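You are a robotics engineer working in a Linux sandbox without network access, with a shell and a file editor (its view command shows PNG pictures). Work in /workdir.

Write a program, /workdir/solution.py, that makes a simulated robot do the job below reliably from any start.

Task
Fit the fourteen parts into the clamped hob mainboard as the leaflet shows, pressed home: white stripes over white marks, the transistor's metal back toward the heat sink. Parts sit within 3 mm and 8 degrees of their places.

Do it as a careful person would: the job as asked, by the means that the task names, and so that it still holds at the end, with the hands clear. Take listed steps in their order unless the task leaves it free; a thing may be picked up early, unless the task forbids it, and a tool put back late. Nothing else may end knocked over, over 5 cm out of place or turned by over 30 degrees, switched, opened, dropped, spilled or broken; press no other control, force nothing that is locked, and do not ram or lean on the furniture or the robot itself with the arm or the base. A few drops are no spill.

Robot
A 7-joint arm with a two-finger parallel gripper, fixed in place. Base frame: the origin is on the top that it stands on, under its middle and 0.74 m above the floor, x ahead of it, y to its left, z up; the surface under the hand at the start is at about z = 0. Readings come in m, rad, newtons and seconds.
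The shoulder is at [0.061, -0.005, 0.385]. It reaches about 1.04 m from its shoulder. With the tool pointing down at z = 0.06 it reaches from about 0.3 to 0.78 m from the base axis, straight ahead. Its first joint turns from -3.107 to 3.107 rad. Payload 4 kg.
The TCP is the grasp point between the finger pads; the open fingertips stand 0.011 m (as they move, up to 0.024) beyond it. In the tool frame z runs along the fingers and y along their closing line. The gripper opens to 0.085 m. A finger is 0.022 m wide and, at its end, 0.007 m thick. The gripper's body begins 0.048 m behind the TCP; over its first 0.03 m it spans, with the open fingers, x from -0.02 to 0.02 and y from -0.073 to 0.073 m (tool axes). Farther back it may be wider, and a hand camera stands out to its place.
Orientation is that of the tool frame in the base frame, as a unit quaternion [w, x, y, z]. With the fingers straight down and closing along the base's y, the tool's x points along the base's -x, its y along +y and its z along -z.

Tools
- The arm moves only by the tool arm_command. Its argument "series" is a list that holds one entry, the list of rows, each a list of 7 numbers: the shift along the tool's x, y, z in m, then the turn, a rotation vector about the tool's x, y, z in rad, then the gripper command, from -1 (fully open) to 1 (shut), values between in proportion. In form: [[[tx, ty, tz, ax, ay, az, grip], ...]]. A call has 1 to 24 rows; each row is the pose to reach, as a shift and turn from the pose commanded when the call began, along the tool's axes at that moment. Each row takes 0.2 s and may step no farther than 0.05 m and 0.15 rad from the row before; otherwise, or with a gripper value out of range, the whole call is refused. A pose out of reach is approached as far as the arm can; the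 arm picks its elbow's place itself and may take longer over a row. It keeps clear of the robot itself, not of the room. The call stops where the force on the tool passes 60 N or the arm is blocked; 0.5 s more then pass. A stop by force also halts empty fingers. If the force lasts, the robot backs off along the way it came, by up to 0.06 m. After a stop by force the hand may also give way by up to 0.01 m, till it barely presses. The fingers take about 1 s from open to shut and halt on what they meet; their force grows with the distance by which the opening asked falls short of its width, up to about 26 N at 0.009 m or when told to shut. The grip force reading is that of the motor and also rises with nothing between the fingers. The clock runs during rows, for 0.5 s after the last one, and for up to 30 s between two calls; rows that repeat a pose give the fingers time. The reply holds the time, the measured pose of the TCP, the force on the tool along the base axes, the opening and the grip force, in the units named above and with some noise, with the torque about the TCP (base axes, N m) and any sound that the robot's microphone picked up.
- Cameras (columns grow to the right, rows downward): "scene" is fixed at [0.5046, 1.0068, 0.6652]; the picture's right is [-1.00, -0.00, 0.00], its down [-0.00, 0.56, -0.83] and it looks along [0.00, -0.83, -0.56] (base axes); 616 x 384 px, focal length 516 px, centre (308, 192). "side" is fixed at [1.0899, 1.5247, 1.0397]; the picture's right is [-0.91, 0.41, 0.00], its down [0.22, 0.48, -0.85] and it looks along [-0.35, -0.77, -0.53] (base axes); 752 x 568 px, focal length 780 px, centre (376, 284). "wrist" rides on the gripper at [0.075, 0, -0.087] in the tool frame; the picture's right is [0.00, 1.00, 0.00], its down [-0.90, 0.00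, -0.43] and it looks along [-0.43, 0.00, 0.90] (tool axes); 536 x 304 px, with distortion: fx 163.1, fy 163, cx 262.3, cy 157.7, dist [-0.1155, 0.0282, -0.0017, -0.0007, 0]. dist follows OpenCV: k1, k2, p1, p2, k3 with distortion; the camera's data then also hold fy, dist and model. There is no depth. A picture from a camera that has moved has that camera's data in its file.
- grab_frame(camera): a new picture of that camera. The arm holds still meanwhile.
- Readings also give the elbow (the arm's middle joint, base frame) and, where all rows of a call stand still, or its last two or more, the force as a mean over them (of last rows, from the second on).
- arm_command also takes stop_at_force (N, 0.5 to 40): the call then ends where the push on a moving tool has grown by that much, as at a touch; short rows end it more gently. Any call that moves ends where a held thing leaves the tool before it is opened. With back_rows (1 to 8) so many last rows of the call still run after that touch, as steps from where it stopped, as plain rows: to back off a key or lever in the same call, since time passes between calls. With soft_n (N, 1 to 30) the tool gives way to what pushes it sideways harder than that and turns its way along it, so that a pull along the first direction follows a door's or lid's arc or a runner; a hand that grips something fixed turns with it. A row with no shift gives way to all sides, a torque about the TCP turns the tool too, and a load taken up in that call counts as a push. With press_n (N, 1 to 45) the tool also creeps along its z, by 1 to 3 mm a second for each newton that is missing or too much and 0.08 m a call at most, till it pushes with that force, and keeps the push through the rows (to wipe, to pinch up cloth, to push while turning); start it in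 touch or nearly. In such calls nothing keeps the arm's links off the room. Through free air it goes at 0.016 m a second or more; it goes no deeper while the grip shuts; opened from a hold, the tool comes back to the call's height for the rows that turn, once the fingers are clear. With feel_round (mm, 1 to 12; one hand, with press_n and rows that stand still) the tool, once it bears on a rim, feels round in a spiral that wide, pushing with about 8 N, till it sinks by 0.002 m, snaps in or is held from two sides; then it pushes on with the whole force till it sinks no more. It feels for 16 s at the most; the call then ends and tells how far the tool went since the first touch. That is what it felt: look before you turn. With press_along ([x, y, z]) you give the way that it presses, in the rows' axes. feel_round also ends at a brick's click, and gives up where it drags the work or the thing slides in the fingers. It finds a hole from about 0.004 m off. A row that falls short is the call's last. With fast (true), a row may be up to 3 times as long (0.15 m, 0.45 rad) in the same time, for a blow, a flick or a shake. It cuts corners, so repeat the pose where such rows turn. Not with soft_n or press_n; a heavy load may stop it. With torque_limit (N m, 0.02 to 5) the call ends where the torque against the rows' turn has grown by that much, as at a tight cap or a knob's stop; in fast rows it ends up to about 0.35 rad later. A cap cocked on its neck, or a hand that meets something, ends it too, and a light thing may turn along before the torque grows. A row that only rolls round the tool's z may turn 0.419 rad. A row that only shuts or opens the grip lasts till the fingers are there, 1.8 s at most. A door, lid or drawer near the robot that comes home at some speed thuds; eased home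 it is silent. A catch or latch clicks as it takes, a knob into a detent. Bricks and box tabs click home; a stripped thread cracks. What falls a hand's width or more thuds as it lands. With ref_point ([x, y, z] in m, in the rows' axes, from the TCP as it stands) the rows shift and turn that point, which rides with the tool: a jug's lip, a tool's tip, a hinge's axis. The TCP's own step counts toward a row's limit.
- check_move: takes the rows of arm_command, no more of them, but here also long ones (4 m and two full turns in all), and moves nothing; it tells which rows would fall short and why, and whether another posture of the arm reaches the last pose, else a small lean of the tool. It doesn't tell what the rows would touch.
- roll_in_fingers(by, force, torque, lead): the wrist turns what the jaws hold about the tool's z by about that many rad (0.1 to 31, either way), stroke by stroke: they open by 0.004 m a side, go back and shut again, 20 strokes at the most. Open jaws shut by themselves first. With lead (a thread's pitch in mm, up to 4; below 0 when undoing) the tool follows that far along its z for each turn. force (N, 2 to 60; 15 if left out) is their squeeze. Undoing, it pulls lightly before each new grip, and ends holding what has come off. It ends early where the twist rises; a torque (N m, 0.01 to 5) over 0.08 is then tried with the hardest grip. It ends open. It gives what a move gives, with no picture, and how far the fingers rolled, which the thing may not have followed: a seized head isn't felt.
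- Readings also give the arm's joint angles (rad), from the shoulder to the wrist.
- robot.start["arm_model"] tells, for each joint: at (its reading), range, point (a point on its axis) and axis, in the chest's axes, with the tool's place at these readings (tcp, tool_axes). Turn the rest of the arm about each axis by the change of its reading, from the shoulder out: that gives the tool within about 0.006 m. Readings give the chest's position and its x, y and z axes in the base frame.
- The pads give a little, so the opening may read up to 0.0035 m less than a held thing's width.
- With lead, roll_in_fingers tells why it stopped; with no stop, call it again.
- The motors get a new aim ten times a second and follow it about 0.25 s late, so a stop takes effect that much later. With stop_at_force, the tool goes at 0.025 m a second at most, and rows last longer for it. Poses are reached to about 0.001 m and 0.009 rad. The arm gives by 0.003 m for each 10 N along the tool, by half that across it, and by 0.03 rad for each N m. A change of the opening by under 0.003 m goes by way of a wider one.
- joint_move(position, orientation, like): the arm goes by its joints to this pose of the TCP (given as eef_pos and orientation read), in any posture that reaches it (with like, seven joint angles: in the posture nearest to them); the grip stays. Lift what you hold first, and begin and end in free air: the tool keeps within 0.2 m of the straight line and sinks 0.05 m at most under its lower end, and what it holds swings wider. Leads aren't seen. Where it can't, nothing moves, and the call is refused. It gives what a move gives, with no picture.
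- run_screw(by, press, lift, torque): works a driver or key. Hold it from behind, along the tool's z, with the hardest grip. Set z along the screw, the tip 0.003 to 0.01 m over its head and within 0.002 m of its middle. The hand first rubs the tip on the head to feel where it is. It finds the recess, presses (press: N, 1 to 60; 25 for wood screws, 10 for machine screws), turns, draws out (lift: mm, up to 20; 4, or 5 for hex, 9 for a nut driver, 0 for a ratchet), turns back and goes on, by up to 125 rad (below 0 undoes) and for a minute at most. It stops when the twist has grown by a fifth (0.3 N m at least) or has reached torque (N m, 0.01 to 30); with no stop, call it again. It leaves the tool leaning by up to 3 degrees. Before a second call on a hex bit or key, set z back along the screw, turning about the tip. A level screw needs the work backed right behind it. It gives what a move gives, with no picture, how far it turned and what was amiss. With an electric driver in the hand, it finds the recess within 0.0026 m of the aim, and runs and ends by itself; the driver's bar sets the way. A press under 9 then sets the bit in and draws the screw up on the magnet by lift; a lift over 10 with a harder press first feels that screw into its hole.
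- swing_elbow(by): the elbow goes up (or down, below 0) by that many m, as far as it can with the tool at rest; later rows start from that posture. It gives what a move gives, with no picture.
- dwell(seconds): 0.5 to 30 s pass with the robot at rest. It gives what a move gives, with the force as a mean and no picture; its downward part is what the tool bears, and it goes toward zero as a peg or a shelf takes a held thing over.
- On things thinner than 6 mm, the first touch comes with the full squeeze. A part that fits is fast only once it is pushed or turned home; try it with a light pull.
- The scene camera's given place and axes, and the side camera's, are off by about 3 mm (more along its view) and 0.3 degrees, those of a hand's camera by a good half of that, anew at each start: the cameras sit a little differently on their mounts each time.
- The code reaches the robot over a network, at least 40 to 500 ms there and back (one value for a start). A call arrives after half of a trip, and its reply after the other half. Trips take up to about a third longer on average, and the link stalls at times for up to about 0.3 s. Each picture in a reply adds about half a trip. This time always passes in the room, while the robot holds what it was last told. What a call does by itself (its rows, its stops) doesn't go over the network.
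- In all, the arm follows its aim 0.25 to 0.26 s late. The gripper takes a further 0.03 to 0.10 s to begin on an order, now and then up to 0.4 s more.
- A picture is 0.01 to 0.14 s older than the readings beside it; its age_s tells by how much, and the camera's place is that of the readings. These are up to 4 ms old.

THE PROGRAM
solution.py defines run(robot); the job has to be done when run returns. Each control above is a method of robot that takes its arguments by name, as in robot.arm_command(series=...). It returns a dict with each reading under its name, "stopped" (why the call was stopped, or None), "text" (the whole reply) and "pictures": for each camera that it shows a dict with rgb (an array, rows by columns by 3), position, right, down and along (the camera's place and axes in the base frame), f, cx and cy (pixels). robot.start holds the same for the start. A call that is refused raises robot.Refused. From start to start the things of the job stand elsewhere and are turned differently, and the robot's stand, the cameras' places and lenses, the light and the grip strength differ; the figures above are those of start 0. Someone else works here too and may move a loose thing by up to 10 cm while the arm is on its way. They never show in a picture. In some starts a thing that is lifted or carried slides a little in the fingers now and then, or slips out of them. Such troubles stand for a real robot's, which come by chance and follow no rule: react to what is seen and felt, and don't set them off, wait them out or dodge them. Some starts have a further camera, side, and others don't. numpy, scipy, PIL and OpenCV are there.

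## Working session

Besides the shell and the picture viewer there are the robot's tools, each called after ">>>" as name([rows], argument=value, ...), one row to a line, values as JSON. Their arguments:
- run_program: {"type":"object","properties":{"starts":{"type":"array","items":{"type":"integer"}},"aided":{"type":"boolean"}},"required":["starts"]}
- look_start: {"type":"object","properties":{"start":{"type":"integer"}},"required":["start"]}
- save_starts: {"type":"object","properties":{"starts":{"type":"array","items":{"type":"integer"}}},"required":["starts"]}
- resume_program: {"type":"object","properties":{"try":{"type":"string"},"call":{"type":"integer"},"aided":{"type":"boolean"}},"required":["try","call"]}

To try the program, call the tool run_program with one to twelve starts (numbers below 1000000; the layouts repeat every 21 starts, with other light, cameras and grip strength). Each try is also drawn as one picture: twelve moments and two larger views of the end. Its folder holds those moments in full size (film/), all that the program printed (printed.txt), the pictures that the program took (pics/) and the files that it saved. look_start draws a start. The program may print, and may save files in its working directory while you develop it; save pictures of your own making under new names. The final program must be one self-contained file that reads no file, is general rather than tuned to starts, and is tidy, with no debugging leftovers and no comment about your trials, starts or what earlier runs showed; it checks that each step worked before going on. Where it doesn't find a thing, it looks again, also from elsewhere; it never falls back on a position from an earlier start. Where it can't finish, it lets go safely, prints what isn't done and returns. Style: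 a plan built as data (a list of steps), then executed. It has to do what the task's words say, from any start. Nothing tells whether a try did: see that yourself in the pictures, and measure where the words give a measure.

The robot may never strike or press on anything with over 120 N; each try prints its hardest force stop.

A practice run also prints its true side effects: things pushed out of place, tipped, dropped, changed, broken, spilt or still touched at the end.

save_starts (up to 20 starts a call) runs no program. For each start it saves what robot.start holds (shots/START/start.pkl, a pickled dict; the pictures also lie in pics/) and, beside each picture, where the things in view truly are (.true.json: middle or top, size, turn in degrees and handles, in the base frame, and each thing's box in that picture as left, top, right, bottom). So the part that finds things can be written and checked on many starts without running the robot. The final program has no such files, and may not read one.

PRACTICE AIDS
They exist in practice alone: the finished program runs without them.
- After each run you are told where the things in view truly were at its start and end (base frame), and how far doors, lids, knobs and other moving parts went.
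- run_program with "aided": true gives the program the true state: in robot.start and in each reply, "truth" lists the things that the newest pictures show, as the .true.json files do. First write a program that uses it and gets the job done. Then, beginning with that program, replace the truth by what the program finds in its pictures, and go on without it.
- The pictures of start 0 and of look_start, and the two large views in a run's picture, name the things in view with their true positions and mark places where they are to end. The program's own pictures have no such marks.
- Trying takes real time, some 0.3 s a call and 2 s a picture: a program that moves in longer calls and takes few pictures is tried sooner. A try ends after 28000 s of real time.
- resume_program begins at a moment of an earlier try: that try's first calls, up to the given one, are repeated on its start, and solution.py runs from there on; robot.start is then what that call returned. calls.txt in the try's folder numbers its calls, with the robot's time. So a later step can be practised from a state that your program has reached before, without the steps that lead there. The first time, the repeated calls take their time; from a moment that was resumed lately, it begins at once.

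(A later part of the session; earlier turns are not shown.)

```bash
cd /workdir && cat src/b_parts.py
```

```text
# ---------------------------------------------------------------- what things look like, in mm

PIN = 6 * MM
BOARD_SIZE = np.array([216, 133]) * MM
BOARD_TOP = 20 * MM
FOAM_SIZE = np.array([190, 146]) * MM
FOAM_TOP = 14 * MM
LEAFLET_FOOT = np.array([420, 193]) * MM
LEAFLET_SLANT = 27 * DEG
SHARP = ('black', 'brown', 'grey', 'white', 'yellow', 'green', 'blue', 'purple', 'mirror')


class Solid:
    """A convex prism of one paint: an outline across one axis, and its ends along that axis."""

    def __init__(self, paint, outline, low, high, axis=2):
        self.paint, self.ends = paint, np.array([low, high]) * MM
        self.outline = np.array(outline, float) * MM
        self.axes = np.eye(3)[[i for i in range(3) if i != axis] + [axis]]
        self.edges = np.roll(self.outline, -1, 0) - self.outline
        self.out = np.array([unit(edge[::-1] * (1, -1)) for edge in self.edges])
        self.out *= np.sign(self.out[0] @ (self.outline[0] - self.outline.mean(0)))
        self.normals = np.vstack([np.c_[self.out, 0 * self.out[:, 0]], -Z, Z]) @ self.axes
        self.offsets = np.r_[(self.out * self.outline).sum(1), self.ends * (-1, 1)]
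        self.corners = np.array([(*corner, end) for corner in self.outline for end in self.ends]) @ self.axes

    def patches(self, step):
        """Small pieces of the faces, and strips along their edges, as rows of middle and normal times area."""
        def spread(low, high):
            count = max(1, round(abs(high - low) / step))
            return low + (high - low) * (np.arange(count) + 0.5) / count

        def rows(flat, heights, normal, area):
            points = np.array([(*point, height) for point in flat for height in heights])
            return np.c_[points @ self.axes, np.tile(normal @ self.axes * area / len(points), (len(points), 1))]

        cap = lattice(*map(spread, self.outline.min(0), self.outline.max(0)))
        cap = cap[(cap @ self.out.T <= self.offsets[:-2]).all(1)]
        lids, heights, tall = list(zip(self.ends[:, None], (-Z, Z))), spread(*self.ends), np.ptp(self.ends)
        faces, strips = [rows(cap, end, way, cv2.contourArea(np.float32(self.outline))) for end, way in lids], []
        for i, (corner, edge) in enumerate(zip(self.outline, self.edges)):
            length, out = np.linalg.norm(edge), np.r_[self.out[i], 0]
            foot = corner + np.outer(spread(0, length), edge / length)
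            faces.append(rows(foot, heights, out, length * tall))
            strips += [rows(foot, end, normal, length * MM) for end, way in lids for normal in (way, out)]
            if self.out[i] @ self.out[i - 1] < 0.8:
                strips += [rows([corner], heights, np.r_[self.out[k], 0], tall * MM) for k in (i, i - 1)]
        return [(self.paint, np.vstack(faces))] + [('edge', np.vstack(strips))] * (self.paint in SHARP)


def block(paint, length, width, low, high, x=0, y=0):
    return Solid(paint, np.array([(-1, -1), (1, -1), (1, 1), (-1, 1)]) * (length / 2, width / 2) + (x, y), low, high)


def arc(radius, start=0, end=337.5, count=16):
    angles = np.linspace(start, end, count) * DEG
    return radius * np.c_[np.cos(angles), np.sin(angles)]


class Thing:
    """Solids that move together."""

    def __init__(self, solids, pose=None):
        self.solids, self.pose = solids, pose
        self.normals = np.vstack([solid.normals for solid in solids]).astype(np.float32)
        self.offsets = np.concatenate([solid.offsets for solid in solids]).astype(np.float32)
        self.starts = np.cumsum([0] + [len(solid.offsets) for solid in solids[:-1]])
        self.corners = np.vstack([solid.corners for solid in solids])
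        self.centre = (self.corners.min(0) + self.corners.max(0)) / 2
        self.radius = np.linalg.norm(self.corners - self.centre, axis=1).max()

    def cast(self, eye, rays):
        """For rays from the eye, in the thing's own frame: how far along each it is met, by each solid."""
        along = self.normals @ rays.T.astype(np.float32) + np.float32(1e-12)
        reach = (self.offsets - self.normals @ eye.astype(np.float32))[:, None] / along
        enter = np.maximum.reduceat(np.where(along < 0, reach, -np.inf), self.starts)
        leave = np.minimum.reduceat(np.where(along < 0, np.inf, reach), self.starts)
        return np.where((enter < leave) & (enter > 0), enter, np.inf)

    def boxes(self):
        bounds = [(solid.corners.min(0), solid.corners.max(0)) for solid in self.solids]
        return [(self.pose @ frame(at=(low + high) / 2), (high - low) / 2) for low, high in bounds]


class Part(Thing):
    """A part's own frame has its origin under the body's middle, z up and x along the board when it is fitted.

    It may be fitted in any of its turns, may stand on its pins, and must show as plainly as its plainness says."""

    def __init__(self, name, seat, pins, solids, shape='box', turns=(0, 180), stands=False, plainness=1.0):
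        self.name, self.shape, self.turns, self.stands, self.plainness = name, shape, turns, stands, plainness
        self.confirmed, self.handled, self.fitted, self.doubted, self.lost_at = False, False, False, False, None
        self.missed, self.failed, self.rested, self.fumbles = [], [], [], 0
        self.lead = 0.03 if turns == (0,) else 0.008
        self.seat = np.r_[np.array(seat) * MM, 0]
        body = np.vstack([solid.corners for solid in solids])
        self.size = np.r_[2 * np.abs(body[:, :2]).max(0), body[:, 2].max()]
        self.middle, self.thin = Z * self.size[2] / 2, shape == 'box' and self.size[1] < 8 * MM
        self.flank = min(body[side * body[:, 0] > self.size[0] / 2 - 0.5 * MM, 2].max() for side in (1, -1))
        pins = [np.append(pin, 0)[:2] for pin in pins]
        self.pins = np.array([(*pin, 0) for pin in pins]).reshape(-1, 3) * MM
        super().__init__(solids + [block('pin', 0.6, 0.6, -PIN / MM, -0.5, *pin) for pin in pins])
        self.paints = sorted({'edge', 'sheen'} | {solid.paint for solid in self.solids})
        self.fine, self.coarse = self.surface(self.radius / 14), self.surface(self.radius / 6)
        areas = np.bincount(self.fine[2], np.linalg.norm(self.fine[1], axis=1), len(self.paints))
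        weights = {paint: area * (1 if paint == 'black' else 3) for area, paint in zip(areas, self.paints) if paint in PAINTS}
        self.telling = [max(weights, key=weights.get)] + ['metal'] * ('mirror' in self.paints)
        self.hull = self.corners[ConvexHull(self.corners).vertices]
        self.skin = np.vstack([self.coarse[0][::4], self.hull])
        self.rests = self.balances()

    def boxes(self):
        return [(self.pose @ frame(at=self.middle), self.size / 2)]

    def lose(self, place=None):
        """Forget the pose, but keep the place where the part was last known to be."""
        if self.lost_at is None and self.pose is not None:
            self.lost_at = apply(self.pose, self.middle)
        self.pose, self.lost_at = None, self.lost_at if place is None else place

    def balances(self):
        """The directions in the part's frame that may point up when it lies still on a level surface."""
        planes = ConvexHull(self.hull).equations
        normals, heights = planes[:, :3], -planes[:, :3] @ self.middle - planes[:, 3]
        steady = ((normals * heights[:, None]) @ normals.T - heights < 1e-5).all(1)
        ups = [Z] if self.shape == 'rod' else [Z, -Z, Y, X] if self.shape == 'can' else [Z, -Z]
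        for up in -normals[steady][np.argsort(heights[steady])] if self.shape != 'rod' else ():
            if abs(up[2]) < 0.95 and all((turn(angle * DEG * Z) @ up) @ other < 0.9 for angle in self.turns for other in ups[2:]):
                ups.append(up)
        return ups

    def surface(self, step):
        """The middles, the normals times the areas, and the paints' numbers of patches that cover the part."""
        patches = [item for solid in self.solids for item in solid.patches(step)]
        paints = np.concatenate([[self.paints.index(paint)] * len(rows) for paint, rows in patches])
        points, areas = np.hsplit(np.vstack([rows for _, rows in patches]).astype(np.float32), 2)
        outside = points + 0.02 * MM * areas / np.linalg.norm(areas, axis=1, keepdims=True)
        bare = np.maximum.reduceat(outside @ self.normals.T - self.offsets, self.starts, 1).min(1) > 0
        return points[bare], areas[bare], paints[bare]


def printed_box(paint, length, width, height):
    return [block(paint, length, width, 0, height), block('print', 0.65 * length, 4.5, height - 0.1, height + 0.05)]


def can_capacitor(paint, radius, height):
    stripe = np.vstack([arc(radius + 0.2, 134, 226, 6), arc(0.62 * radius, 226, 134, 2)])
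    return [Solid(paint, arc(radius), 0, height), Solid('white', stripe, 4, height + 0.05),
            Solid('any', arc(0.6 * radius), 1, height + 0.1)]


def heat_sink():
    fins = [block(*fin, x) for x in np.linspace(-39.2, 39.2, 13) for fin in (('metal', 1.6, 27.8, 4, 31.9), ('ridge', 0.8, 28, 5, 32))]
    return [block('metal', 80, 28, 0, 5), block('smooth', 76, 24, -0.05, 0.1), *fins]


def parts_list():
    """The parts in the leaflet's order, with their seats on the board."""
    return [
        Part('heat sink', (-56, 42), (-28, 28), heat_sink(), stands=True, plainness=0.7),
        Part('transistor', (-82, 23), (-5.4, 0, 5.4),
             [block('black', 16, 3.6, 0, 21, y=-0.7), block('mirror', 15.5, 1.4, 0, 20.9, y=1.8), block('ridge', 15, 0.6, 20, 21, y=1.8)], turns=(0,)),
        Part('rectifier', (-36, 23), (-12.5, -2.5, 5, 12.5),
             [Solid('brown', [(-15, 0), (15, 0), (15, 20), (-10, 20), (-15, 15)], -2.5, 2.5, 1)], turns=(0,)),
        Part('black capacitor', (80, 42), (-15, 15), printed_box('black', 36, 17, 28)),
        Part('ring choke', (24, 42), (-8, 8),
             [block('black', 26, 14, 0, 3), Solid('copper', arc(16.5) + (0, 19.5), -4.5, 4.5, 1),
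              Solid('copper', arc(13.5) + (0, 19.5), -7.9, 7.9, 1), Solid('any', arc(7) + (0, 19.5), -8, 8, 1)],
             'ring', plainness=0.55),
        Part('transformer', (78, 0), ((-6, -6), (6, -6), (-6, 6), (6, 6)),
             [block('black', 17, 17, 0, 2), block('black', 21, 7, 2, 21), block('red', 13.5, 19, 3.5, 18)], stands=True),
        Part('grey capacitor', (20, 0), (-13, 13), printed_box('grey', 32, 19, 30)),
        Part('control card', (-58, -6), (-12, 5, 12),
             [block('black', 30, 4, 0, 4), block('green', 40, 1.6, 4, 28), block('black', 18, 2, 11, 21, -5, -1.8),
              block('any', 10, 0.4, 9, 23, 11, -1)], turns=(0,)),
        Part('relay', (4, -42), (-6, 6), printed_box('white', 19, 16, 16)),
        Part('yellow capacitor', (-34, -42), (-10.5, 10.5), printed_box('yellow', 27, 13, 22)),
        Part('fuse', (-82, -42), (), [Solid(paint, arc(3.15, 0, 330, 12) + (0, 3.15), low, high, 0) for paint, low, high in
                                      (('metal', -16, -10), ('white', -10, 10), ('metal', 10, 16))], 'rod', plainness=1.4),
        Part('buzzer', (93, -42), (-5, 5), [Solid('black', arc(8), 0, 14), Solid('brass', arc(1.9), 1, 14.05)], 'can'),
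        Part('purple can', (64, -42), (-2.5, 2.5), can_capacitor('purple', 6, 21), 'can', turns=(0,)),
        Part('blue can', (36, -42), (-3.75, 3.75), can_capacitor('blue', 7.5, 25), 'can', turns=(0,)),
    ]


def board_solids():
    return [block('slate', 253, 147, -20, -1.5), block('orange', 216, 133, -2, 0),
            *[block('any', 14, 14, -2, 3, x) for x in (-112, 112)], *[block('any', 7, 10, 0, 11, x, -42) for x in (-94, -70)],
            block('white', 9, 18, -1, 0.05, 29, -42), block('white', 8, 16, -1, 0.05, 58, -42)]


def foam_solids():
    length, width = FOAM_SIZE / MM
    return [block('pink', length, width, -2, 0), block('shade', length + 1, width + 1, -FOAM_TOP / MM, -1)]


def leaflet_solids():
    """A block whose front is the leaflet's slanting face."""
    return [block('any', LEAFLET_FOOT[0] / MM + 4, 174, 0, 302, y=84)]


def stand_solids():
    return [block('any', 220, 360, -5, 105, 20, 45), block('any', 120, 120, 0, 500, 60), block('any', 220, 220, 0, 60)]


def hand_solids(width):
    """Generous bounds of what the hand hides from its camera."""
    tip, inner = fingertip(width) / MM, width / 2 / MM
    fingers = [block('any', length, thick + 1, tip - 40, tip - short, y=side * (inner + back + thick / 2))
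               for side in (-1, 1) for length, thick, back, short in ((23, 7, 0, -0.5), (16, 7, 7, 6))]
    return fingers + [Solid('any', [(-inner - 17, tip - 33), (inner + 17, tip - 33), (85, -66), (85, -80), (-85, -80), (-85, -66)],
                            -20, 20, 0)]
```

```bash
cd /workdir && cat src/f_sight.py
```

```text
# ---------------------------------------------------------------- finding a part's pose in pictures

FLAT, LEANING, PERCHED = range(3)  # a part lies on a level, touches one, or rests on other things


def backdrop(colours, paints):
    """The likeness of these colours to the paints that are expected there or close by; pink and green blur to grey."""
    def near(paint, reach):
        return cv2.dilate(np.uint8(paints == paint), np.ones((reach, reach)))

    unknown = np.maximum(likeness(colours, 'white'), 8)
    likely = near('pink', 6) * near('table', 6) * np.maximum(likeness(colours, 'metal'), likeness(colours, 'grey'))
    for paint in np.unique(paints):
        likely = np.maximum(likely, near(paint, 4) * (unknown if paint in ('any', 'mirror', 'print', 'smooth') else likeness(colours, paint)))
    return likely + 2 * STRAY


class View:
    """What one picture says about a part near a place: for each of its paints, how much each pixel speaks for it."""

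    def __init__(self, picture, part, place, others):
        self.picture, self.part, self.eye = picture, part, picture.pose[:3, 3]
        ball = picture.project(place + (part.radius + 15 * MM) * 0.85 * lattice(*[(-1, 0, 1)] * 3))
        self.low = np.maximum(ball[ball[:, 0] > -100].min(0).astype(int), 0)
        high = ball.max(0).astype(int)
        self.window = np.s_[self.low[1]:high[1], self.low[0]:high[0]]
        self.depth, paints = picture.render(others, self.window)
        colours = picture.rgb[self.window]
        behind = backdrop(colours, paints)
        self.purity, self.strange = purities(colours, behind), 1 / (1 + (behind / 1.5) ** 2)
        level = np.log(colours + 25)
        glint = cv2.morphologyEx(level.min(-1), cv2.MORPH_TOPHAT, cv2.getStructuringElement(cv2.MORPH_ELLIPSE, (7, 7)))
        glint = np.tanh((glint - 0.1) / 0.2)
        slope = np.sqrt(sum((np.gradient(level, axis=axis) ** 2).mean(-1) for axis in (0, 1)))
        edge = np.log(0.3 + slope / 0.06)
        sheen = np.maximum(contrast(likeness(colours, 'metal') + likeness(colours, 'sheen'), behind), 0)
        marks = {'pin': 5 * glint, 'ridge': 3 * glint, 'edge': edge, 'print': 1 + edge, 'any': 0 * edge,
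                 'sheen': sheen, 'smooth': sheen - np.maximum(edge, 0)}
        if 'mirror' in part.paints:
            bright, dark = likeness(colours, 'metal') + likeness(colours, 'white'), likeness(colours, 'black')
            marks.update(mirror=np.maximum(contrast(bright, behind + 2 * dark), 0), black=contrast(dark, behind + 0.02 * bright))
        layers = [marks[paint] if paint in marks else contrast(likeness(colours, paint), behind) for paint in part.paints]
        self.height = len(colours) + 2
        self.evidence = np.vstack([np.pad(layer, ((0, 2), (0, 0))) for layer in layers]).astype(np.float32)

    def shown(self, pose, surface):
        """The patches of the part's surface that it doesn't hide itself; upright metal has the table's sheen."""
        eye = apply(inverse(pose), self.eye).astype(np.float32)
        points, areas, paints = surface
        facing = np.flatnonzero(((eye - points) * areas).sum(1) > -0.1 * np.linalg.norm(eye) * np.linalg.norm(areas, axis=1))
        rays = points[facing] + 0.03 * MM * areas[facing] / np.linalg.norm(areas[facing], axis=1, keepdims=True) - eye
        hits = self.part.cast(eye, rays).min(0)
        keep = facing[(hits > 0.999) | ((rays * areas[facing]).sum(1) > 0)]
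        if 'smooth' in self.part.paints:
            upright = areas @ pose[2, :3] < 0.3 * np.linalg.norm(areas, axis=1)
            paints = np.where(upright & (paints == self.part.paints.index('metal')), self.part.paints.index('sheen'), paints)
        return points[keep].T, areas[keep].T, paints[keep]

    def tally(self, poses, shown):
        """For each pose and patch: the evidence at its pixel, and how many pixels it covers in plain sight."""
        points, areas, paints = shown
        local = (inverse(self.picture.pose) @ poses).astype(np.float32)
        x, y, z = np.moveaxis(local[:, :3, :3] @ points + local[:, :3, 3:], 1, 0)
        eyes = -np.einsum('kij,ki->kj', local[:, :3, :3], local[:, :3, 3])
        distance = np.sqrt(x * x + y * y + z * z)
        cover = np.maximum(eyes @ areas - (points * areas).sum(0), 0) / distance ** 3 * self.picture.focal[0] ** 2
        columns, rows = (np.float32(value - low) for value, low in zip(self.picture.pixels(x, y, z), self.low))
        cover *= cv2.remap(self.depth, columns, rows, cv2.INTER_NEAREST) > distance - 2 * MM
        return cv2.remap(self.evidence, columns, rows + np.float32(paints * self.height), cv2.INTER_LINEAR), cover

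    def align(self, pose):
        """Shift the view by the pixel or two that bring it into line with the part's body at this pose."""
        shown, middle = self.shown(pose, self.part.fine), apply(pose, self.part.middle)
        shifts = lattice(*[np.arange(-10, 11) * 0.25 * MM] * 2) @ swing(Z, unit(middle - self.eye))[:, :2].T
        values, cover = self.tally(np.array([shifted(pose, shift) for shift in shifts]), shown)
        cover *= shown[2] != self.part.paints.index('pin')
        best = shifts[((values - 0.005 * (shifts ** 2).sum(1)[:, None] / MM ** 2) * cover).sum(1).argmax()]
        self.low = self.low + self.picture.project(middle) - self.picture.project(middle + best)

    def agreement(self, pose):
        """The pixels that bear out the part at this pose, and those that it would cover or leave unexplained round it."""
        depth, paints = self.picture.render([Thing(self.part.solids, pose)], self.window)
        covered = depth < self.depth
        core = covered & np.isin(paints, list(PAINTS))
        scale = self.picture.focal[0] / np.linalg.norm(self.eye - apply(pose, self.part.middle))
        away = cv2.distanceTransform(np.uint8(~covered), cv2.DIST_L2, 3)
        borne = sum(self.purity[paint][core & (paints == paint)].sum() for paint in np.unique(paints[core]))
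        shine = self.purity['metal'][covered & (paints == 'mirror')].sum()
        return borne + shine, shine + core.sum() + self.strange[(away > 1.5) & (away < 1.5 + 7 * MM * scale)].sum() + 15


def views_of(part, place, pictures, others, count):
    """Views from those pictures that show the place best."""
    def blur(picture):
        pixel = picture.project(place)
        if not (12 < pixel[0] < picture.rgb.shape[1] - 12 and 12 < pixel[1] < picture.rgb.shape[0] - 12):
            return np.inf
        x, y = pixel.astype(int)
        distance = np.linalg.norm(picture.pose[:3, 3] - place)
        depth = picture.render(others, np.s_[y - 4:y + 5:2, x - 4:x + 5:2])[0]
        return distance / picture.focal[0] if (depth > distance - 0.012).mean() > 0.5 else np.inf

    ranked = sorted(((blur(picture), i) for i, picture in enumerate(pictures)))
    return [View(pictures[i], part, place, others) for size, i in ranked[:count] if size < min(3 * ranked[0][0], 4 * MM)]


def resting(part, turns, places, level):
    """The part turned in these ways, with its middle at these places, or over them with its lowest point on a level."""
    poses = np.tile(np.eye(4), (len(turns), 1, 1))
    poses[:, :3, :3], poses[:, :3, 3] = turns, places - turns @ part.middle
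    if level is not None:
        poses[:, 2, 3] = level - (turns[:, 2] @ part.hull.T).min(1)
    return poses


def climb(part, pose, views, surface, free, strides):
    """Improve the pose as far as it is free; gives its score and the pose."""
    def scores(steps):
        spins, rolls = (Rotation.from_rotvec(way / part.radius).as_matrix() for way in (steps[:, 3:6], steps[:, 6:] * 3 * Z))
        poses = resting(part, spins @ pose[:3, :3] @ rolls, apply(pose, part.middle) + steps[:, :3], level)
        return poses, sum(np.einsum('kn,kn->k', *view.tally(poses, patches)) for view, patches in zip(views, shown))

    level = None if free == PERCHED else apply(pose, part.hull)[:, 2].min()
    for number, stride in enumerate(strides):
        if number % 4 == 0 or number == len(strides) - 1:
            shown = [view.shown(pose, surface) for view in views]
        ways = [0, 1, 5] + ([], [3, 4], [2, 3, 4])[free] + [6] * bool(part.shape == 'can' and abs(pose[2, 2]) < 0.9)
        axes = np.eye(7)[ways] * stride * MM
        _, (here, *around) = scores(np.vstack([0 * axes[:1], axes, -axes]))
        ahead, back = np.reshape(around, (2, -1))
        best = np.clip((ahead - back) / 2 / np.maximum(2 * here - ahead - back, np.abs(ahead - back).max() / 3 + 1e-6), -1.5, 1.5)
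        poses, values = scores(np.outer((0, 0.5, 1, 2), best @ axes))
        pose = poses[values.argmax()]
    return values.max(), pose


def difference(part, A, B):
    """The angle between two poses, but for turns that leave the part as it was."""
    if part.shape == 'rod':
        return np.arccos(min(abs(A[:3, 0] @ B[:3, 0]), 1))
    relative = A[:3, :3].T @ B[:3, :3]
    return min(np.arccos(np.clip((np.trace(turn(angle * DEG * Z) @ relative) - 1) / 2, -1, 1)) for angle in part.turns)


def lean_of(part, pose):
    """By how much the pose is off the nearest way of lying on a level surface."""
    up = pose[2, :3]
    if part.shape == 'rod':
        return np.arcsin(min(abs(up[0]), 1))
    if part.shape == 'can':
        return min(abs(np.arccos(np.clip(up[2], -1, 1)) - np.arccos(rest[2])) for rest in part.rests)
    return np.arccos(min(1, max(turn(angle * DEG * Z) @ rest @ up for rest in part.rests for angle in part.turns)))


def distinct(part, found, count, angle=25 * DEG):
    """The best of these (score, pose, free) that differ from one another."""
    kept = []
    for item in sorted(found, key=lambda item: -item[0]):
        if len(kept) < count and all(difference(part, item[1], other[1]) > angle or item[2] != other[2] for other in kept):
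            kept.append(item)
    return kept


def seeds(part, place, levels, frees):
    """Ways in which the part may rest near the place, as (pose, free)."""
    found = []
    for level, up in itertools.product([*levels] + [None] * (PERCHED in frees), part.rests):
        span = 180 if part.shape == 'rod' or abs(up[2]) > 0.99 and 180 in part.turns else 360
        turns = np.array([turn(yaw * DEG * Z) @ swing(up, Z) for yaw in range(0, span, 30)])
        found += [(pose, PERCHED if level is None else FLAT) for pose in resting(part, turns, place, level)]
        if up[2] > 0.99 and level and abs(level - FOAM_TOP) < MM and len(part.pins):
            found += [(pose, FLAT) for pose in resting(part, turns, place, level - PIN)]
    turns = Rotation.random(150, random_state=0).as_matrix()
    return found + [(pose, free) for free in frees for pose in resting(part, turns, place, min(levels) if free == LEANING else None)]


def fit_of(pose, views):
    """From 0 to about 0.7: how well the part at this pose accounts for what the views show."""
    borne, claimed = np.sum([view.agreement(pose) for view in views], 0)
    return borne / claimed


@dataclass
class Estimate:
    pose: np.ndarray
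    fit: float
    match: float
    lead: float
    leaning: bool

    @property
    def merit(self):
        return self.fit * (self.match + 0.3)


def estimate(part, place, views, levels, obstacles, thorough=True):
    """The pose that explains the views best, the share of it that matches, and its lead over other poses."""
    def room(pose):
        return obstacles.distances(apply(pose, part.skin[part.skin[:, 2] >= 0])).min(initial=1) / MM

    def improve(items, surface, strides, count):
        better = []
        for _, pose, free in items:
            score, pose = climb(part, pose, views, surface, free, strides)
            doubt = 0.02 * max(-room(pose) - 2.5, 0) + free * (0.04 + min(0.03 * max(room(pose) - 2, 0), 0.15))
            doubt += 0.15 * (pose[2, 2] < -0.9 and part.thin)
            over = apply(pose, part.hull)[:, 2].min() - levels
            unlike_flat = lean_of(part, pose) > 6 * DEG or np.abs(over).min() > 2.5 * MM
            if free == FLAT or unlike_flat and over.max() > -2 * MM:
                better.append((score - doubt * abs(score), pose, free))
        return distinct(part, better, count)

    crowded = obstacles.distances(place[None]).min() < part.radius + 8 * MM
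    frees = [LEANING] * bool(crowded and thorough) + [PERCHED] * bool(crowded and part.handled)
    starts = [(*climb(part, pose, views[:3], part.coarse, FLAT, (3,)), free) for pose, free in seeds(part, place, levels, frees)]
    found = [item for free, count in enumerate((30, 14, 14) if thorough else (8, 0, 6))
             for item in distinct(part, [item for item in starts if item[2] == free], count, 15 * DEG)]
    found += [(0, part.pose, free) for free in frees if thorough and part.pose is not None]
    found = improve(found, part.coarse, (3, 2, 2, 1), 12 + 6 * (PERCHED in frees) if thorough else 2)
    hops = [(0, pose @ frame(at=X * way * part.size[0] / 12), free) for _, pose, free in found[:2] for way in (-1, 1)]
    found = improve(found + hops * ('ridge' in part.paints), part.fine, (1.5, 1, 1, 0.5, 0.5), 6)
    if thorough and found and part.shape == 'can':
        _, pose, free = found[0]
        for view in views:
            view.align(pose)
        rolled = [(0, pose @ frame(turn(angle * DEG * Z)), free) for angle in range(-80, 81, 20)]
        found = improve(found + rolled, part.fine, (0.7, 0.5, 0.3), 6)
    if thorough:
        freed = [(0, pose, other) for _, pose, free in found[:2] for other in {LEANING, *frees} if other > free]
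        found = improve(found + freed, part.fine, (1, 1, 0.7, 0.5, 0.3, 0.3), 8)
    if not found:
        return None
    score, pose, free = found[0]
    cover = sum(view.tally(pose[None], view.shown(pose, part.fine))[1].sum() for view in views)
    rival = max([other[0] for other in found if difference(part, pose, other[1]) > 25 * DEG], default=0)
    return Estimate(pose, fit_of(pose, views) / max(-room(pose) / 5, 1), score / (cover + 1), (score - rival) / (cover + 1), free != FLAT)
```

```bash
cd /workdir && cat src/g_scene.py; cat dev/tail.py dev/head.py
```

```text
# ---------------------------------------------------------------- what stands where

WORKPLACE = (1.5, 0.9)
UNSEEN_HEIGHT = 0.09  # a thin, shiny top doesn't show, so unknown things count as this tall
BOUNDLESS_TABLE = Thing([block('table', 4000, 4000, -30, 0)], frame())
COME_IN_FOAM = ('transistor', 'rectifier', 'control card')
SEARCH_ORDER = ('yellow capacitor', 'blue can', 'purple can', 'ring choke', 'transformer', 'heat sink', 'control card',
                'black capacitor', 'grey capacitor', 'rectifier', 'relay', 'transistor', 'buzzer', 'fuse')


class Scene:
    def __init__(self):
        self.parts, self.clutter, self.foreign = parts_list(), [], []
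        self.table, self.green = BOUNDLESS_TABLE, np.zeros((0, 3))
        self.board = Thing(board_solids())
        self.foams, self.tall = [], [Thing(stand_solids(), frame())]

    def things(self, but=()):
        """All that stands on the table, as far as its place is known."""
        return [thing for thing in (self.board, *self.foams, *self.tall, *self.parts) if thing.pose is not None and thing not in but]

    def obstacles(self, but=(), berth=0.0):
        """What there is to keep clear of, with this wider berth round the foam blocks and the loose parts."""
        unsure = self.foams + self.loose()
        obstacles = Obstacles([(pose, half + berth * (thing in unsure) * np.hypot(*pose[:2, :3]))
                               for thing in self.things(but) for pose, half in thing.boxes()] + self.clutter)
        obstacles.front = unit(self.tall[-1].pose[:3, 1] * (-1, -1, 0))
        return obstacles

    def floor(self, height=0.0):
        """The board's frame, at this height over the table."""
        return frame(self.board.pose[:3, :3], (*self.board.pose[:2, 3], height))

    def seats(self, part):
        return [self.board.pose @ frame(turn(angle * DEG * Z), part.seat) for angle in part.turns]

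    def loose(self):
        return [part for part in self.parts if not part.fitted]

    def loose_near(self, pose, part, within):
        """The other loose parts that come this close to the part at this pose, the nearest first."""
        box = Obstacles([(pose @ frame(at=part.middle), part.size / 2)])
        others = [(box.distances(apply(other.pose, other.skin)).min(), other) for other in self.loose()
                  if other is not part and other.pose is not None]
        return [other for room, other in sorted(others, key=lambda item: item[0]) if room < within]

    def ground(self, points, but=None):
        """The height of what a thing would rest on at these points."""
        heights = np.zeros(points.shape[:-1])
        fitted = [part for part in self.parts if part.fitted and part is not but]
        for pose, half in self.board.boxes()[:2] + [thing.boxes()[0] for thing in self.foams + fitted]:
            heights[(np.abs(apply(inverse(pose), points)[..., :2]) < half[:2]).all(-1)] = pose[2, 3] + half[2]
        return heights

    def on_board(self, part):
        return part.pose is not None and self.ground(apply(part.pose, part.middle), part) > FOAM_TOP + 2 * MM

    def in_foam(self, part):
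        """Tells whether the part stands with its pins in a foam block."""
        return part.pose[2, 2] > 0.9 and np.allclose((part.pose[2, 3], self.ground(part.pose[:3, 3])), FOAM_TOP, atol=PIN / 2)

    def edge_holding(self, part):
        """The direction into the foam block in whose edge a small part's pins stick, if they do."""
        for foam in self.foams if part.pose[2, 2] > 0.95 and len(part.pins) and part.size[0] < 0.06 else ():
            x, y, z = apply(inverse(foam.pose), part.pose[:3, 3])
            beyond = np.abs((x, y)) - FOAM_SIZE / 2
            if abs(z) < PIN / 2 and abs(beyond.max()) < np.abs(part.pins).max() + 4 * MM:
                return -foam.pose[:3, beyond.argmax()] * np.sign((x, y)[beyond.argmax()])
        return None

    def on_table(self, points, margin=0.0):
        top = self.table.solids[0]
        return (apply(inverse(self.table.pose), points)[..., :2] @ top.out.T < top.offsets[:-2] - margin).all(-1)

    def map_out(self, pictures):
        """Find the table's outline, the wall, the leaflet and the foam blocks; tells whether all are there."""
        if not pictures:
            return False
        unhidden = [np.float32(picture.render([BOUNDLESS_TABLE, self.tall[0]])[1] == 'table') for picture in pictures]

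        def shows(points, paint):
            seen = np.array([np.where(picture.sample(points, mask) > 0.99, likeness(picture.sample(points), paint) > 1.5, np.nan)
                             for picture, mask in zip(pictures, unhidden)])
            return np.nansum(seen, 0), np.isfinite(seen).sum(0)

        def pink(points):
            count, views = shows(points, 'pink')
            return (2 * count - views) / np.maximum(views, 1)

        def covered(points):
            count, views = shows(points, 'table')
            return np.where(count > 0, -1, (views > 0) * self.on_table(points))

        sheet = Sheet(self.floor(), WORKPLACE, 5 * MM)
        green = cv2.morphologyEx(np.uint8(shows(sheet.points, 'table')[0] > 0), cv2.MORPH_OPEN, np.ones((9, 9)))
        if not green.any():
            return False
        self.green = np.vstack([self.green, sheet.place(cv2.convexHull(cv2.findNonZero(green))[:, 0])])
        outline = cv2.approxPolyDP(cv2.convexHull(np.float32(apply(inverse(sheet.pose), self.green)[:, :2])), 0.01, True)[:, 0]
        self.table = Thing([Solid('table', outline / MM, -30, 0)], self.floor())
        self.foams = [Thing(foam_solids(), pose) for vote, pose in find_rectangles(pink, self.floor(FOAM_TOP), WORKPLACE, FOAM_SIZE, 3) if vote > 0.55]
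        vote, foot = find_rectangles(covered, self.floor() @ frame(at=0.25 * Y), (1.0, 0.5), LEAFLET_FOOT, 1, np.arange(-30, 31, 5) * DEG)[0]
        face = foot @ frame(turn(-LEAFLET_SLANT * X), -Y * LEAFLET_FOOT[1] / 2)
        behind = max(outline[:, 1].max(), apply(inverse(self.floor()), foot[:3, 3])[1] + LEAFLET_FOOT[1] / 2)
        wall = Thing([block('any', 3000, 100, 0, 900, y=behind / MM + 50)], self.floor())
        self.tall[1:] = [wall, Thing(leaflet_solids(), face)]
        debug('map', round(vote, 2), apply(inverse(self.floor()), foot[:3, 3]), len(self.foams))
        return vote > 0.4 and len(self.foams) == 2

    def judge(self, part, place, pictures, count=3, thorough=True):
        """The part's pose near this place as the pictures show it, or None if they don't show the place."""
        views = views_of(part, place, pictures, [self.table, *self.things([part])], count)
        levels = np.unique(self.ground(place + np.vstack([0 * Z, tube_skin(part.radius / 2, [0], 8)]), part))
        return estimate(part, place, views, levels, self.obstacles([part]), thorough) if views else None

    def match(self, part, pose, pictures):
        """How well the pictures agree with the part at this pose, or None if they don't show it."""
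        views = views_of(part, apply(pose, part.middle), pictures, [self.table, *self.things([part])], 3)
        tallies = [view.tally(pose[None], view.shown(pose, part.fine)) for view in views]
        return sum((value * cover).sum() for value, cover in tallies) / (sum(cover.sum() for _, cover in tallies) + 1) if views else None

    def spot(self, pictures, parts, least=0.1, around=None, span=WORKPLACE, rises=(5,)):
        """Give a rough pose to those of these parts that the pictures show where nothing known stands."""
        sheet = Sheet(self.floor() if around is None else frame(at=around * (1, 1, 0)), span, 2.5 * MM)
        ground = self.ground(sheet.points)
        points = np.vstack([np.dstack([sheet.points[..., :2], ground + rise * MM]) for rise in rises])
        shares, total = dict.fromkeys(PAINTS, 0), np.full(points.shape[:2], 3, np.float32)
        for picture in pictures:
            depth, paints = picture.render([self.table, *self.things()])
            rays = picture.pose[:3, 3] - points
            distance = np.linalg.norm(rays, axis=-1)
            weight = np.float32((picture.sample(points, depth * (paints != 'any')) > distance - 5 * MM) * rays[..., 2] / distance ** 3)
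            for paint, purity in purities(picture.rgb, backdrop(picture.rgb, paints)).items():
                shares[paint] += weight * np.nan_to_num(picture.sample(points, purity))
            total += weight
        layers = points.reshape(-1, *ground.shape, 3)
        near = 1 / (1 + (np.maximum(np.linalg.norm(layers[0] - self.board.pose[:3, 3], axis=-1) - 0.4, 0) / 0.1) ** 2)
        room = Obstacles([box for thing in self.tall for box in thing.boxes()]).distances(layers[0].reshape(-1, 3)).min(0)
        near *= np.clip(room.reshape(ground.shape) / (12 * MM), 0, 1)
        in_foam = cv2.erode(np.uint8(np.abs(ground - FOAM_TOP) < MM), np.ones((11, 11)))
        for part in sorted(parts, key=lambda part: SEARCH_ORDER.index(part.name)):
            prior = near * (1 + 1.5 * in_foam * (part.name in COME_IN_FOAM and not part.handled))
            for place in part.missed:
                prior = prior * np.where(np.linalg.norm((layers[0] - place)[..., :2], axis=-1) < part.radius + 5 * MM, 0.4, 1)
            evidence = sum(shares[paint] for paint in part.telling) / total
            self.pick_out(part, pictures, sheet, layers, evidence.reshape(-1, *ground.shape), prior, least * part.plainness)

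    def pick_out(self, part, pictures, sheet, layers, evidence, prior, least):
        """Put the part on that patch of its colour which it fits best; the evidence is given at layers of points."""
        inner, outer = np.prod(np.sort(part.size)[1:]) ** 0.5 / 4 / sheet.cell, 1.3 * part.radius / sheet.cell
        votes = prior * [cv2.GaussianBlur(layer, (0, 0), inner) - cv2.GaussianBlur(layer, (0, 0), outer) for layer in evidence]
        heights, votes = votes.argmax(0), votes.max(0)
        for other in self.loose():
            if other.pose is not None:
                cells = sheet.cells(apply(inverse(sheet.pose) @ other.pose, other.hull))
                cv2.fillConvexPoly(votes, cv2.convexHull(np.int32(cells.round())), 0)
        cells = [cell for vote, cell in sheet.peaks(votes, part.radius + 5 * MM, 7) if vote > max(least / 2, 0.3 * votes.max())]
        if part.lost_at is not None:
            cells.append(np.unravel_index(np.linalg.norm(sheet.points - part.lost_at, axis=-1).argmin(), votes.shape)[::-1])
        found = []
        for x, y in cells:
            place = layers[heights[y, x], y, x]
            place = np.r_[place[:2], max(place[2], layers[0, y, x, 2] - 5 * MM + part.size.min() / 2)]
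            foreign = Obstacles(self.foreign).distances(place[None]).min(initial=1) < 3 * MM
            guess = None if foreign and part.confirmed or not votes[y, x] else self.judge(part, place, pictures, thorough=False)
            if guess and guess.fit > least and guess.match > 2 * least - 0.3:
                found.append((prior[y, x] * guess.merit * (0.4 if foreign else 1), guess, votes[y, x]))
        debug('spot', part.name, [(round(float(v), 2), round(g.match, 2), round(float(r), 2), round(g.fit, 2), apply(inverse(self.floor()), g.pose[:3, 3]).round(3).tolist()) for r, g, v in found])
        if found:
            part.pose = max(found, key=lambda item: item[0])[1].pose

    def confirm(self, part):
        """The part has been made out from close by, so whatever stands there is not foreign to the job."""
        part.confirmed, part.lost_at = True, None
        self.foreign = [box for box in self.foreign if np.linalg.norm((box[0] - part.pose)[:2, 3]) > part.radius + 0.015]

    def mistaken(self, part, guess, pictures):
        """Tells whether another loose part explains the pictures clearly better than this guess; it is then put there."""
        place, part.pose = apply(guess.pose, part.middle), None
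        for other in self.loose():
            if other is not part and 0.6 < other.radius / part.radius < 1.7:
                rival = self.judge(other, place, pictures, thorough=False)
                if rival and rival.match > max(guess.match + 0.1, 0.4) and rival.merit > max(guess.merit, 0.25) \
                        and np.linalg.norm(apply(rival.pose, other.middle) - place) < 0.6 * other.radius:
                    other.pose = rival.pose
                    return True
        part.pose = guess.pose
        return False

    def find_clutter(self, pictures):
        """Box in whatever else stands about: columns that look strange and that no picture sees through."""
        sheet, sights = Sheet(self.floor(), WORKPLACE, 5 * MM), []
        for picture in pictures:
            depth, paints = picture.render([self.table, *self.things()])
            strange = np.uint8(backdrop(picture.rgb, paints) < 1)
            plain = 1 - cv2.dilate(strange | np.uint8(paints == 'any'), np.ones((4, 4)))
            sights.append((picture, depth * plain, cv2.dilate(cv2.erode(strange, np.ones((2, 2))), np.ones((5, 5)))))
        ground = self.ground(sheet.points)
        known = Obstacles([box for thing in self.things(self.foams) for box in thing.boxes()])
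        room = np.array([known.distances(row).min(0) for row in np.dstack([sheet.points[..., :2], ground + 5 * MM])])
        standing, heights = self.on_table(sheet.points, 0.03) & (room > 12 * MM), np.zeros(ground.shape)
        for rise in np.arange(5, 120, 10) * MM:
            points = np.dstack([sheet.points[..., :2], ground + rise])
            through = sum(picture.sample(points, depth) > np.linalg.norm(points - picture.pose[:3, 3], axis=-1)
                          for picture, depth, _ in sights)
            odd = sum(picture.sample(points, strange) > 0.5 for picture, _, strange in sights)
            standing &= (through == 0) & (odd > (rise < 0.01))
            heights[standing] = ground[standing] + (rise + 10 * MM if rise < 0.11 else 0.3)
        raised = cv2.erode(np.uint8(ground > 0), np.ones((5, 5))) > 0
        bare = cv2.erode(np.uint8(ground == 0), np.ones((5, 5))) > 0
        _, labels, stats, _ = cv2.connectedComponentsWithStats(np.uint8(bare & (heights > 0)))
        heights = np.where((labels > 0) & (stats[labels, cv2.CC_STAT_AREA] > 4), np.maximum(heights, UNSEEN_HEIGHT), heights * raised)
        self.clutter = []
        for row, tops in enumerate(heights.reshape(len(heights) // 2, 2, -1, 2).max((1, 3))):
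            for height, cells in itertools.groupby(range(len(tops)), tops.__getitem__):
                if height:
                    cells = list(cells)
                    middle = sheet.place((cells[0] + cells[-1] + 0.5, 2 * row + 0.5)) + Z * height / 2
                    self.clutter.append((frame(sheet.pose[:3, :3], middle), np.array([len(cells) * sheet.cell, sheet.cell, height / 2])))

_run=run
def run(robot):
    t0=time.time()
    try: _run(Rec(robot))
    except BaseException: traceback.print_exc(file=sys.stdout); traceback.print_exc(file=DBG)
    finally:
        pickle.dump((LOG,NOTES),open('log.pkl','wb')); print('cpu',round(time.process_time()),'wall',round(time.time()-t0),'calls',len(LOG))
"""Fits the fourteen parts into the clamped hob mainboard, in the leaflet's order.

The hand camera finds the board, what stands round it and the parts, by matching models of them to its pictures.
A part is looked at from close by, laid down anew until it can be gripped for its seat, felt into its holes and
pressed until it is heard to snap home. The plan is the list of steps in run(), at the end of this file.
"""
```

```bash
cd /workdir && cat dev/dbg.py; cat dev/lib.py; cat build.sh; sed -n '/^def viewpoint/,$p' src/g_travel.py; tail -2 runs/025_start109/calls.txt runs/025_start122/calls.txt runs/024_start90/calls.txt runs/024_start102/calls.txt | cut -c1-150
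```

```text
import pickle, time, sys, traceback
np.set_printoptions(precision=4,suppress=True,linewidth=200,legacy='1.25')
LOG=[]; NOTES=[]; TRUTH={}
DBG=open('debug.txt','w')
def debug(*a): print('#%d'%len(LOG),*a,file=DBG,flush=True)
TN={'heat sink':'heat sink','transistor':'power transistor','rectifier':'rectifier module','black capacitor':'black film capacitor','ring choke':'ring choke','transformer':'small transformer','grey capacitor':'grey film capacitor','control card':'control card','relay':'white relay','yellow capacitor':'yellow film capacitor','fuse':'ceramic fuse','buzzer':'buzzer','purple can':'purple can capacitor','blue can':'blue can capacitor'}
def pose_text(scene,part,T): L=inverse(scene.floor())@T; return 'at %s up %s yaw %d'%((apply(L,part.middle)*1000).round(1).tolist(),L[2,:3].round(2).tolist(),np.arctan2(L[1,0],L[0,0])/DEG)
def truth_off(scene,part):
    t=TRUTH.get(TN[part.name]); return 0 if t is None else np.linalg.norm(apply(part.pose,part.centre)-t['centre'])
def truth_text(scene,part,T):
    t=TRUTH.get(TN[part.name])
    if t is None: return ''
    return 'ERR %s dyaw %d tilt %d/%d'%(((apply(T,part.centre)-t['centre'])*1000).round(1).tolist(),(np.arctan2(T[1,0],T[0,0])/DEG-t['yaw']+90)%360-90,np.arccos(np.clip(T[2,2],-1,1))/DEG,t['tilt'])
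def tag(p,job): p.call=len(LOG); p.meta=(len(LOG),job.arm.pose.copy(),job.arm.width); return p
def note(kind,job,part,pictures):
    s=job.scene
    NOTES.append(dict(kind=kind,handled=bool(part and part.handled),around=part and part.lost_at,call=len(LOG),part=part and part.name,pics=[p.meta for p in pictures],gains=job.gains,mount=job.mount,board=s.board.pose,table=(s.table.solids[0].outline,s.table.pose),foams=[f.pose for f in s.foams],tall=[t.pose for t in s.tall],wall=s.tall[1].centre,clutter=list(s.clutter),foreign=list(s.foreign),flags={p.name:(p.handled,p.confirmed,list(p.missed)) for p in s.parts},poses={p.name:(p.pose,p.fitted) for p in s.parts},truth=dict(TRUTH)))
class Rec:
    def __init__(s,robot):
        s.r=robot; s.start=robot.start; s.Refused=robot.Refused
        for t in s.start.get('truth',[]): TRUTH[t['name']]=t
    def __getattr__(s,name):
        def f(**k):
            if len(LOG)>1500: raise KeyboardInterrupt('watchdog')
            try: r=getattr(s.r,name)(**k)
            except s.Refused as e: LOG.append((name,k,{})); debug('REFUSED',name,e); raise
            LOG.append((name,k,{a:b for a,b in r.items() if a!='pictures'}))
            for t in r.get('truth',[]): TRUTH[t['name']]=t
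            if r.get('stopped') and 'stop_at_force' not in k: debug('STOP',r['stopped'],r['force'])
            if r.get('heard') and r['heard']!='snap': debug('HEARD',r['heard'])
            return r
        return f

def inhand(job,part,held):
    if 'Fake' in str(type(job.robot)): return
    TRUTH.pop(TN[part.name],None); p=job.picture(); T=job.arm.pose@held; t=TRUTH.get(TN[part.name])
    note('inhand',job,part,[p]); NOTES[-1]['held']=held
    if t is not None:
        a=unit(job.arm.pose[:3,1]*(1,1,0)); M=np.c_[a,np.cross(Z,a),Z]
        debug('inhand',part.name,((t['centre']-apply(T,part.centre))*1000@M).round(1),'dyaw',round((t['yaw']-np.arctan2(T[1,0],T[0,0])/DEG+90)%180-90),'tilt',t['tilt'],'toolz',(job.arm.pose[:3,2]@M).round(1),'match',job.scene.match(part,T,[p]))
import sys,pickle,glob,time,os,traceback
os.environ['OPENBLAS_NUM_THREADS']='1'; os.environ['OMP_NUM_THREADS']='1'
for f in sorted(glob.glob('/workdir/src/[a-z]_*.py')): exec(compile(open(f).read(),f,'exec'))
cv2.setNumThreads(1)
np.set_printoptions(precision=4,suppress=True,linewidth=200,legacy='1.25')
exec([l for l in open('/workdir/dev/dbg.py') if l.startswith('TN')][0])
def debug(*a): pass
RUNS=sorted(glob.glob('/workdir/runs/00[89]_*'),key=lambda r:int(r.split('start')[1])%21)
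def load(run):
    L=pickle.load(open(run+'/log.pkl','rb')); gains=white_balance(np.vstack([e['pic']['rgb'] for e in L[:2]]))
    for e in L: e['P']=Picture(e['pic'],gains,Thing(hand_solids(e['width']),e['tool']))
    return L
def truth_of(L,name,i):
    for e in L[i::-1]+L[i:]:
        for t in e['truth']:
            if t['name']==name: return t
def scenery(L,board):
    out=[Thing(board_solids(),board)]; seen=[]
    for e in L:
        for t in e['truth']:
            if 'pink' in t['name'] and not any(np.linalg.norm(np.subtract(t['centre'],s))<0.05 for s in seen):
                seen.append(t['centre']); out.append(Thing([block('pink',190,146,0,14)],frame(turn(t['yaw']*DEG*Z),(*t['centre'][:2],board[2,3]-0.02))))
            if t['name']=='leaflet' and abs(apply(inverse(board),t['centre'])[0])<0.2 and not any(np.linalg.norm(np.subtract(t['centre'],s))<0.05 for s in seen):
                seen.append(t['centre']); out.append(Thing([Solid('any',[(-96,0),(96,0),(39,265)],-210,210,0)],frame(turn(t['yaw']*DEG*Z),(*t['centre'][:2],board[2,3]-0.02))))
    return out
def overlay(P,part,pose,size=200,others=[]):
    c=apply(pose,part.centre); v=c-P.pose[:3,3]; z=unit(v); x=unit(np.cross(z,Z)) if z[2]>-0.99 else unit(np.cross(z,X)); y=np.cross(z,x)
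    s=Sheet(frame(np.stack([x,y,z],1),c),(2.6*part.radius,)*2,2.6*part.radius/size)
    im=np.clip(255*(np.nan_to_num(P.sample(s.points))/200).clip(0)**0.75,0,255).astype(np.uint8)
    eye=apply(inverse(pose),P.pose[:3,3]); h=part.cast(eye,apply(inverse(pose),s.points.reshape(-1,3))-eye)
    lab=np.where(np.isfinite(h.min(0)),np.array([part.paints.index(q.paint) for q in part.solids])[h.argmin(0)]+1,0).reshape(size,size).astype(np.uint8)
    edge=(cv2.dilate(lab,np.ones((2,2)))!=cv2.erode(lab,np.ones((2,2)))); im[edge]=im[edge]*0.4+np.array([255,0,255])*0.6
    return im
def sheet(tiles,cols,name='v/a.png'):
    tiles=list(tiles)
    while len(tiles)%cols: tiles.append(np.zeros_like(tiles[0]))
    cv2.imwrite(name,np.vstack([np.hstack(tiles[i:i+cols]) for i in range(0,len(tiles),cols)])[...,::-1])

exec(''.join(l for l in open('/workdir/dev/dbg.py') if l.startswith('def pose_text')))

def note(*a): pass
def inhand(*a): pass
def truth_text(*a): return ''
def truth_off(*a): return 0
def tag(p,j): return p

import json
class Run:
    """A program run's pictures and notes."""
    def __init__(s,name):
        s.L,s.N=pickle.load(open(f'/workdir/runs/{name}/log.pkl','rb'))
        fs=sorted(glob.glob(f'/workdir/runs/{name}/pics/*_wrist.png'),key=lambda f:int(f.split('/')[-1].split('_')[0]))[1:]
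        s.files=dict(zip([i+1 for i,(n,k,r) in enumerate(s.L) if n=='grab_frame'],fs)); s.start=int(name.split('start')[1])
    def state(s,call):
        r=[r for n,k,r in s.L[:call] if 'eef_pos' in r][-1]; w,x,y,z=r['orientation']
        return frame(Rotation.from_quat([x,y,z,w]).as_matrix(),r['eef_pos']),r['width']
    def note(s,call): return ([n for n in s.N if n['call']<=call] or s.N[:1])[-1]
    def picture(s,call):
        call=min(s.files,key=lambda c:abs(c-call)); n=s.note(call); f=s.files[call]; d=json.load(open(f[:-3]+'json')); d['rgb']=cv2.imread(f)[...,::-1]
        T,w=s.state(call); return Picture(d,n['gains'],Thing(hand_solids(w),T)).mounted(n['mount'])
    def scene(s,call): return scene_of(s.note(call))
def layout(k):
    n=pickle.load(open(f'/workdir/v/scene{k}.pkl','rb')); return scene_of(n),n['start']
def scene_of(n):
        S=Scene(); S.board.pose=n['board']; S.table=Thing([Solid('table',n['table'][0]/MM,-30,0)],n['table'][1])
        S.foams=[Thing(foam_solids(),p) for p in n['foams']]; S.clutter=n['clutter']
        S.tall[1:]=[Thing([block('any',3000,100,0,900,y=n['wall'][1]/MM)],n['tall'][1]),Thing(leaflet_solids(),n['tall'][2])]
        for p in S.parts: p.pose,p.fitted=n['poses'][p.name]
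        return S
#!/bin/bash
cd /workdir; cat src/a_geom.py dev/dbg.py $(ls src/[b-z]_*.py) "$@" dev/tail.py > solution.py; python3 -m py_compile solution.py
def viewpoint(arm, camera, target, direction, radius, distances, obstacles, heading):
    """A tool pose from which the hand camera sees this ball from about that direction, as close as may be.

    The camera's side of the hand is turned toward the heading, if one is given."""
    options = []
    ways = [unit(turn(swerve * Z) @ direction + steeper * Z)
            for swerve in (0, 0.5, -0.5) for steeper in (0, 0.6, 2)]
    if direction[2] > 0.95:
        ways = [direction] + [unit(Z + lean * turn(angle * Z) @ X) for angle in np.arange(8) * np.pi / 4 for lean in (0.3, 0.7)]
    for yaw, pitch in lattice(np.arange(16) * np.pi / 8, np.array([-15, 0, 18, 34]) * DEG):
        R = turn(yaw * Z) @ turn(pitch * Y) @ DOWNWARD
        effort = 0.12 * gap(frame(R), arm.aim)[1] - 2 * heading @ unit(R[:, 0] * (1, 1, 0))
        for way in ways:
            x, y, z = -way @ R @ camera[:3, :3]
            for distance in distances:
                extent = np.arctan(radius / distance)
                if z > 0.5 and abs(np.arctan(x / z)) < min(0.67, 1 - extent) and extent - 0.8 < np.arctan(y / z) < 0.1 - extent:
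                    cost = np.log(distance) + 1.2 * np.arccos(min(way @ direction, 1)) + effort + 0.2 * abs(x / z)
                    options.append((cost, R, target + distance * way))
    sight = np.linspace(0.25, 1, 12)[:, None]
    for _, R, eye in sorted(options, key=lambda option: option[0]):
        T = frame(R, eye - R @ camera[:3, 3])
        if arm.kinematics.ease(T) > 0.15 and obstacles.shortfall(T, [LOOK_OPENING], 0.014, 0.018) <= 0 \
                and obstacles.distances(target + sight * (eye - target) + 0.004 * Z).min(initial=1) > -0.002:
            return T
    return None
tail: option used in invalid context -- 2
```

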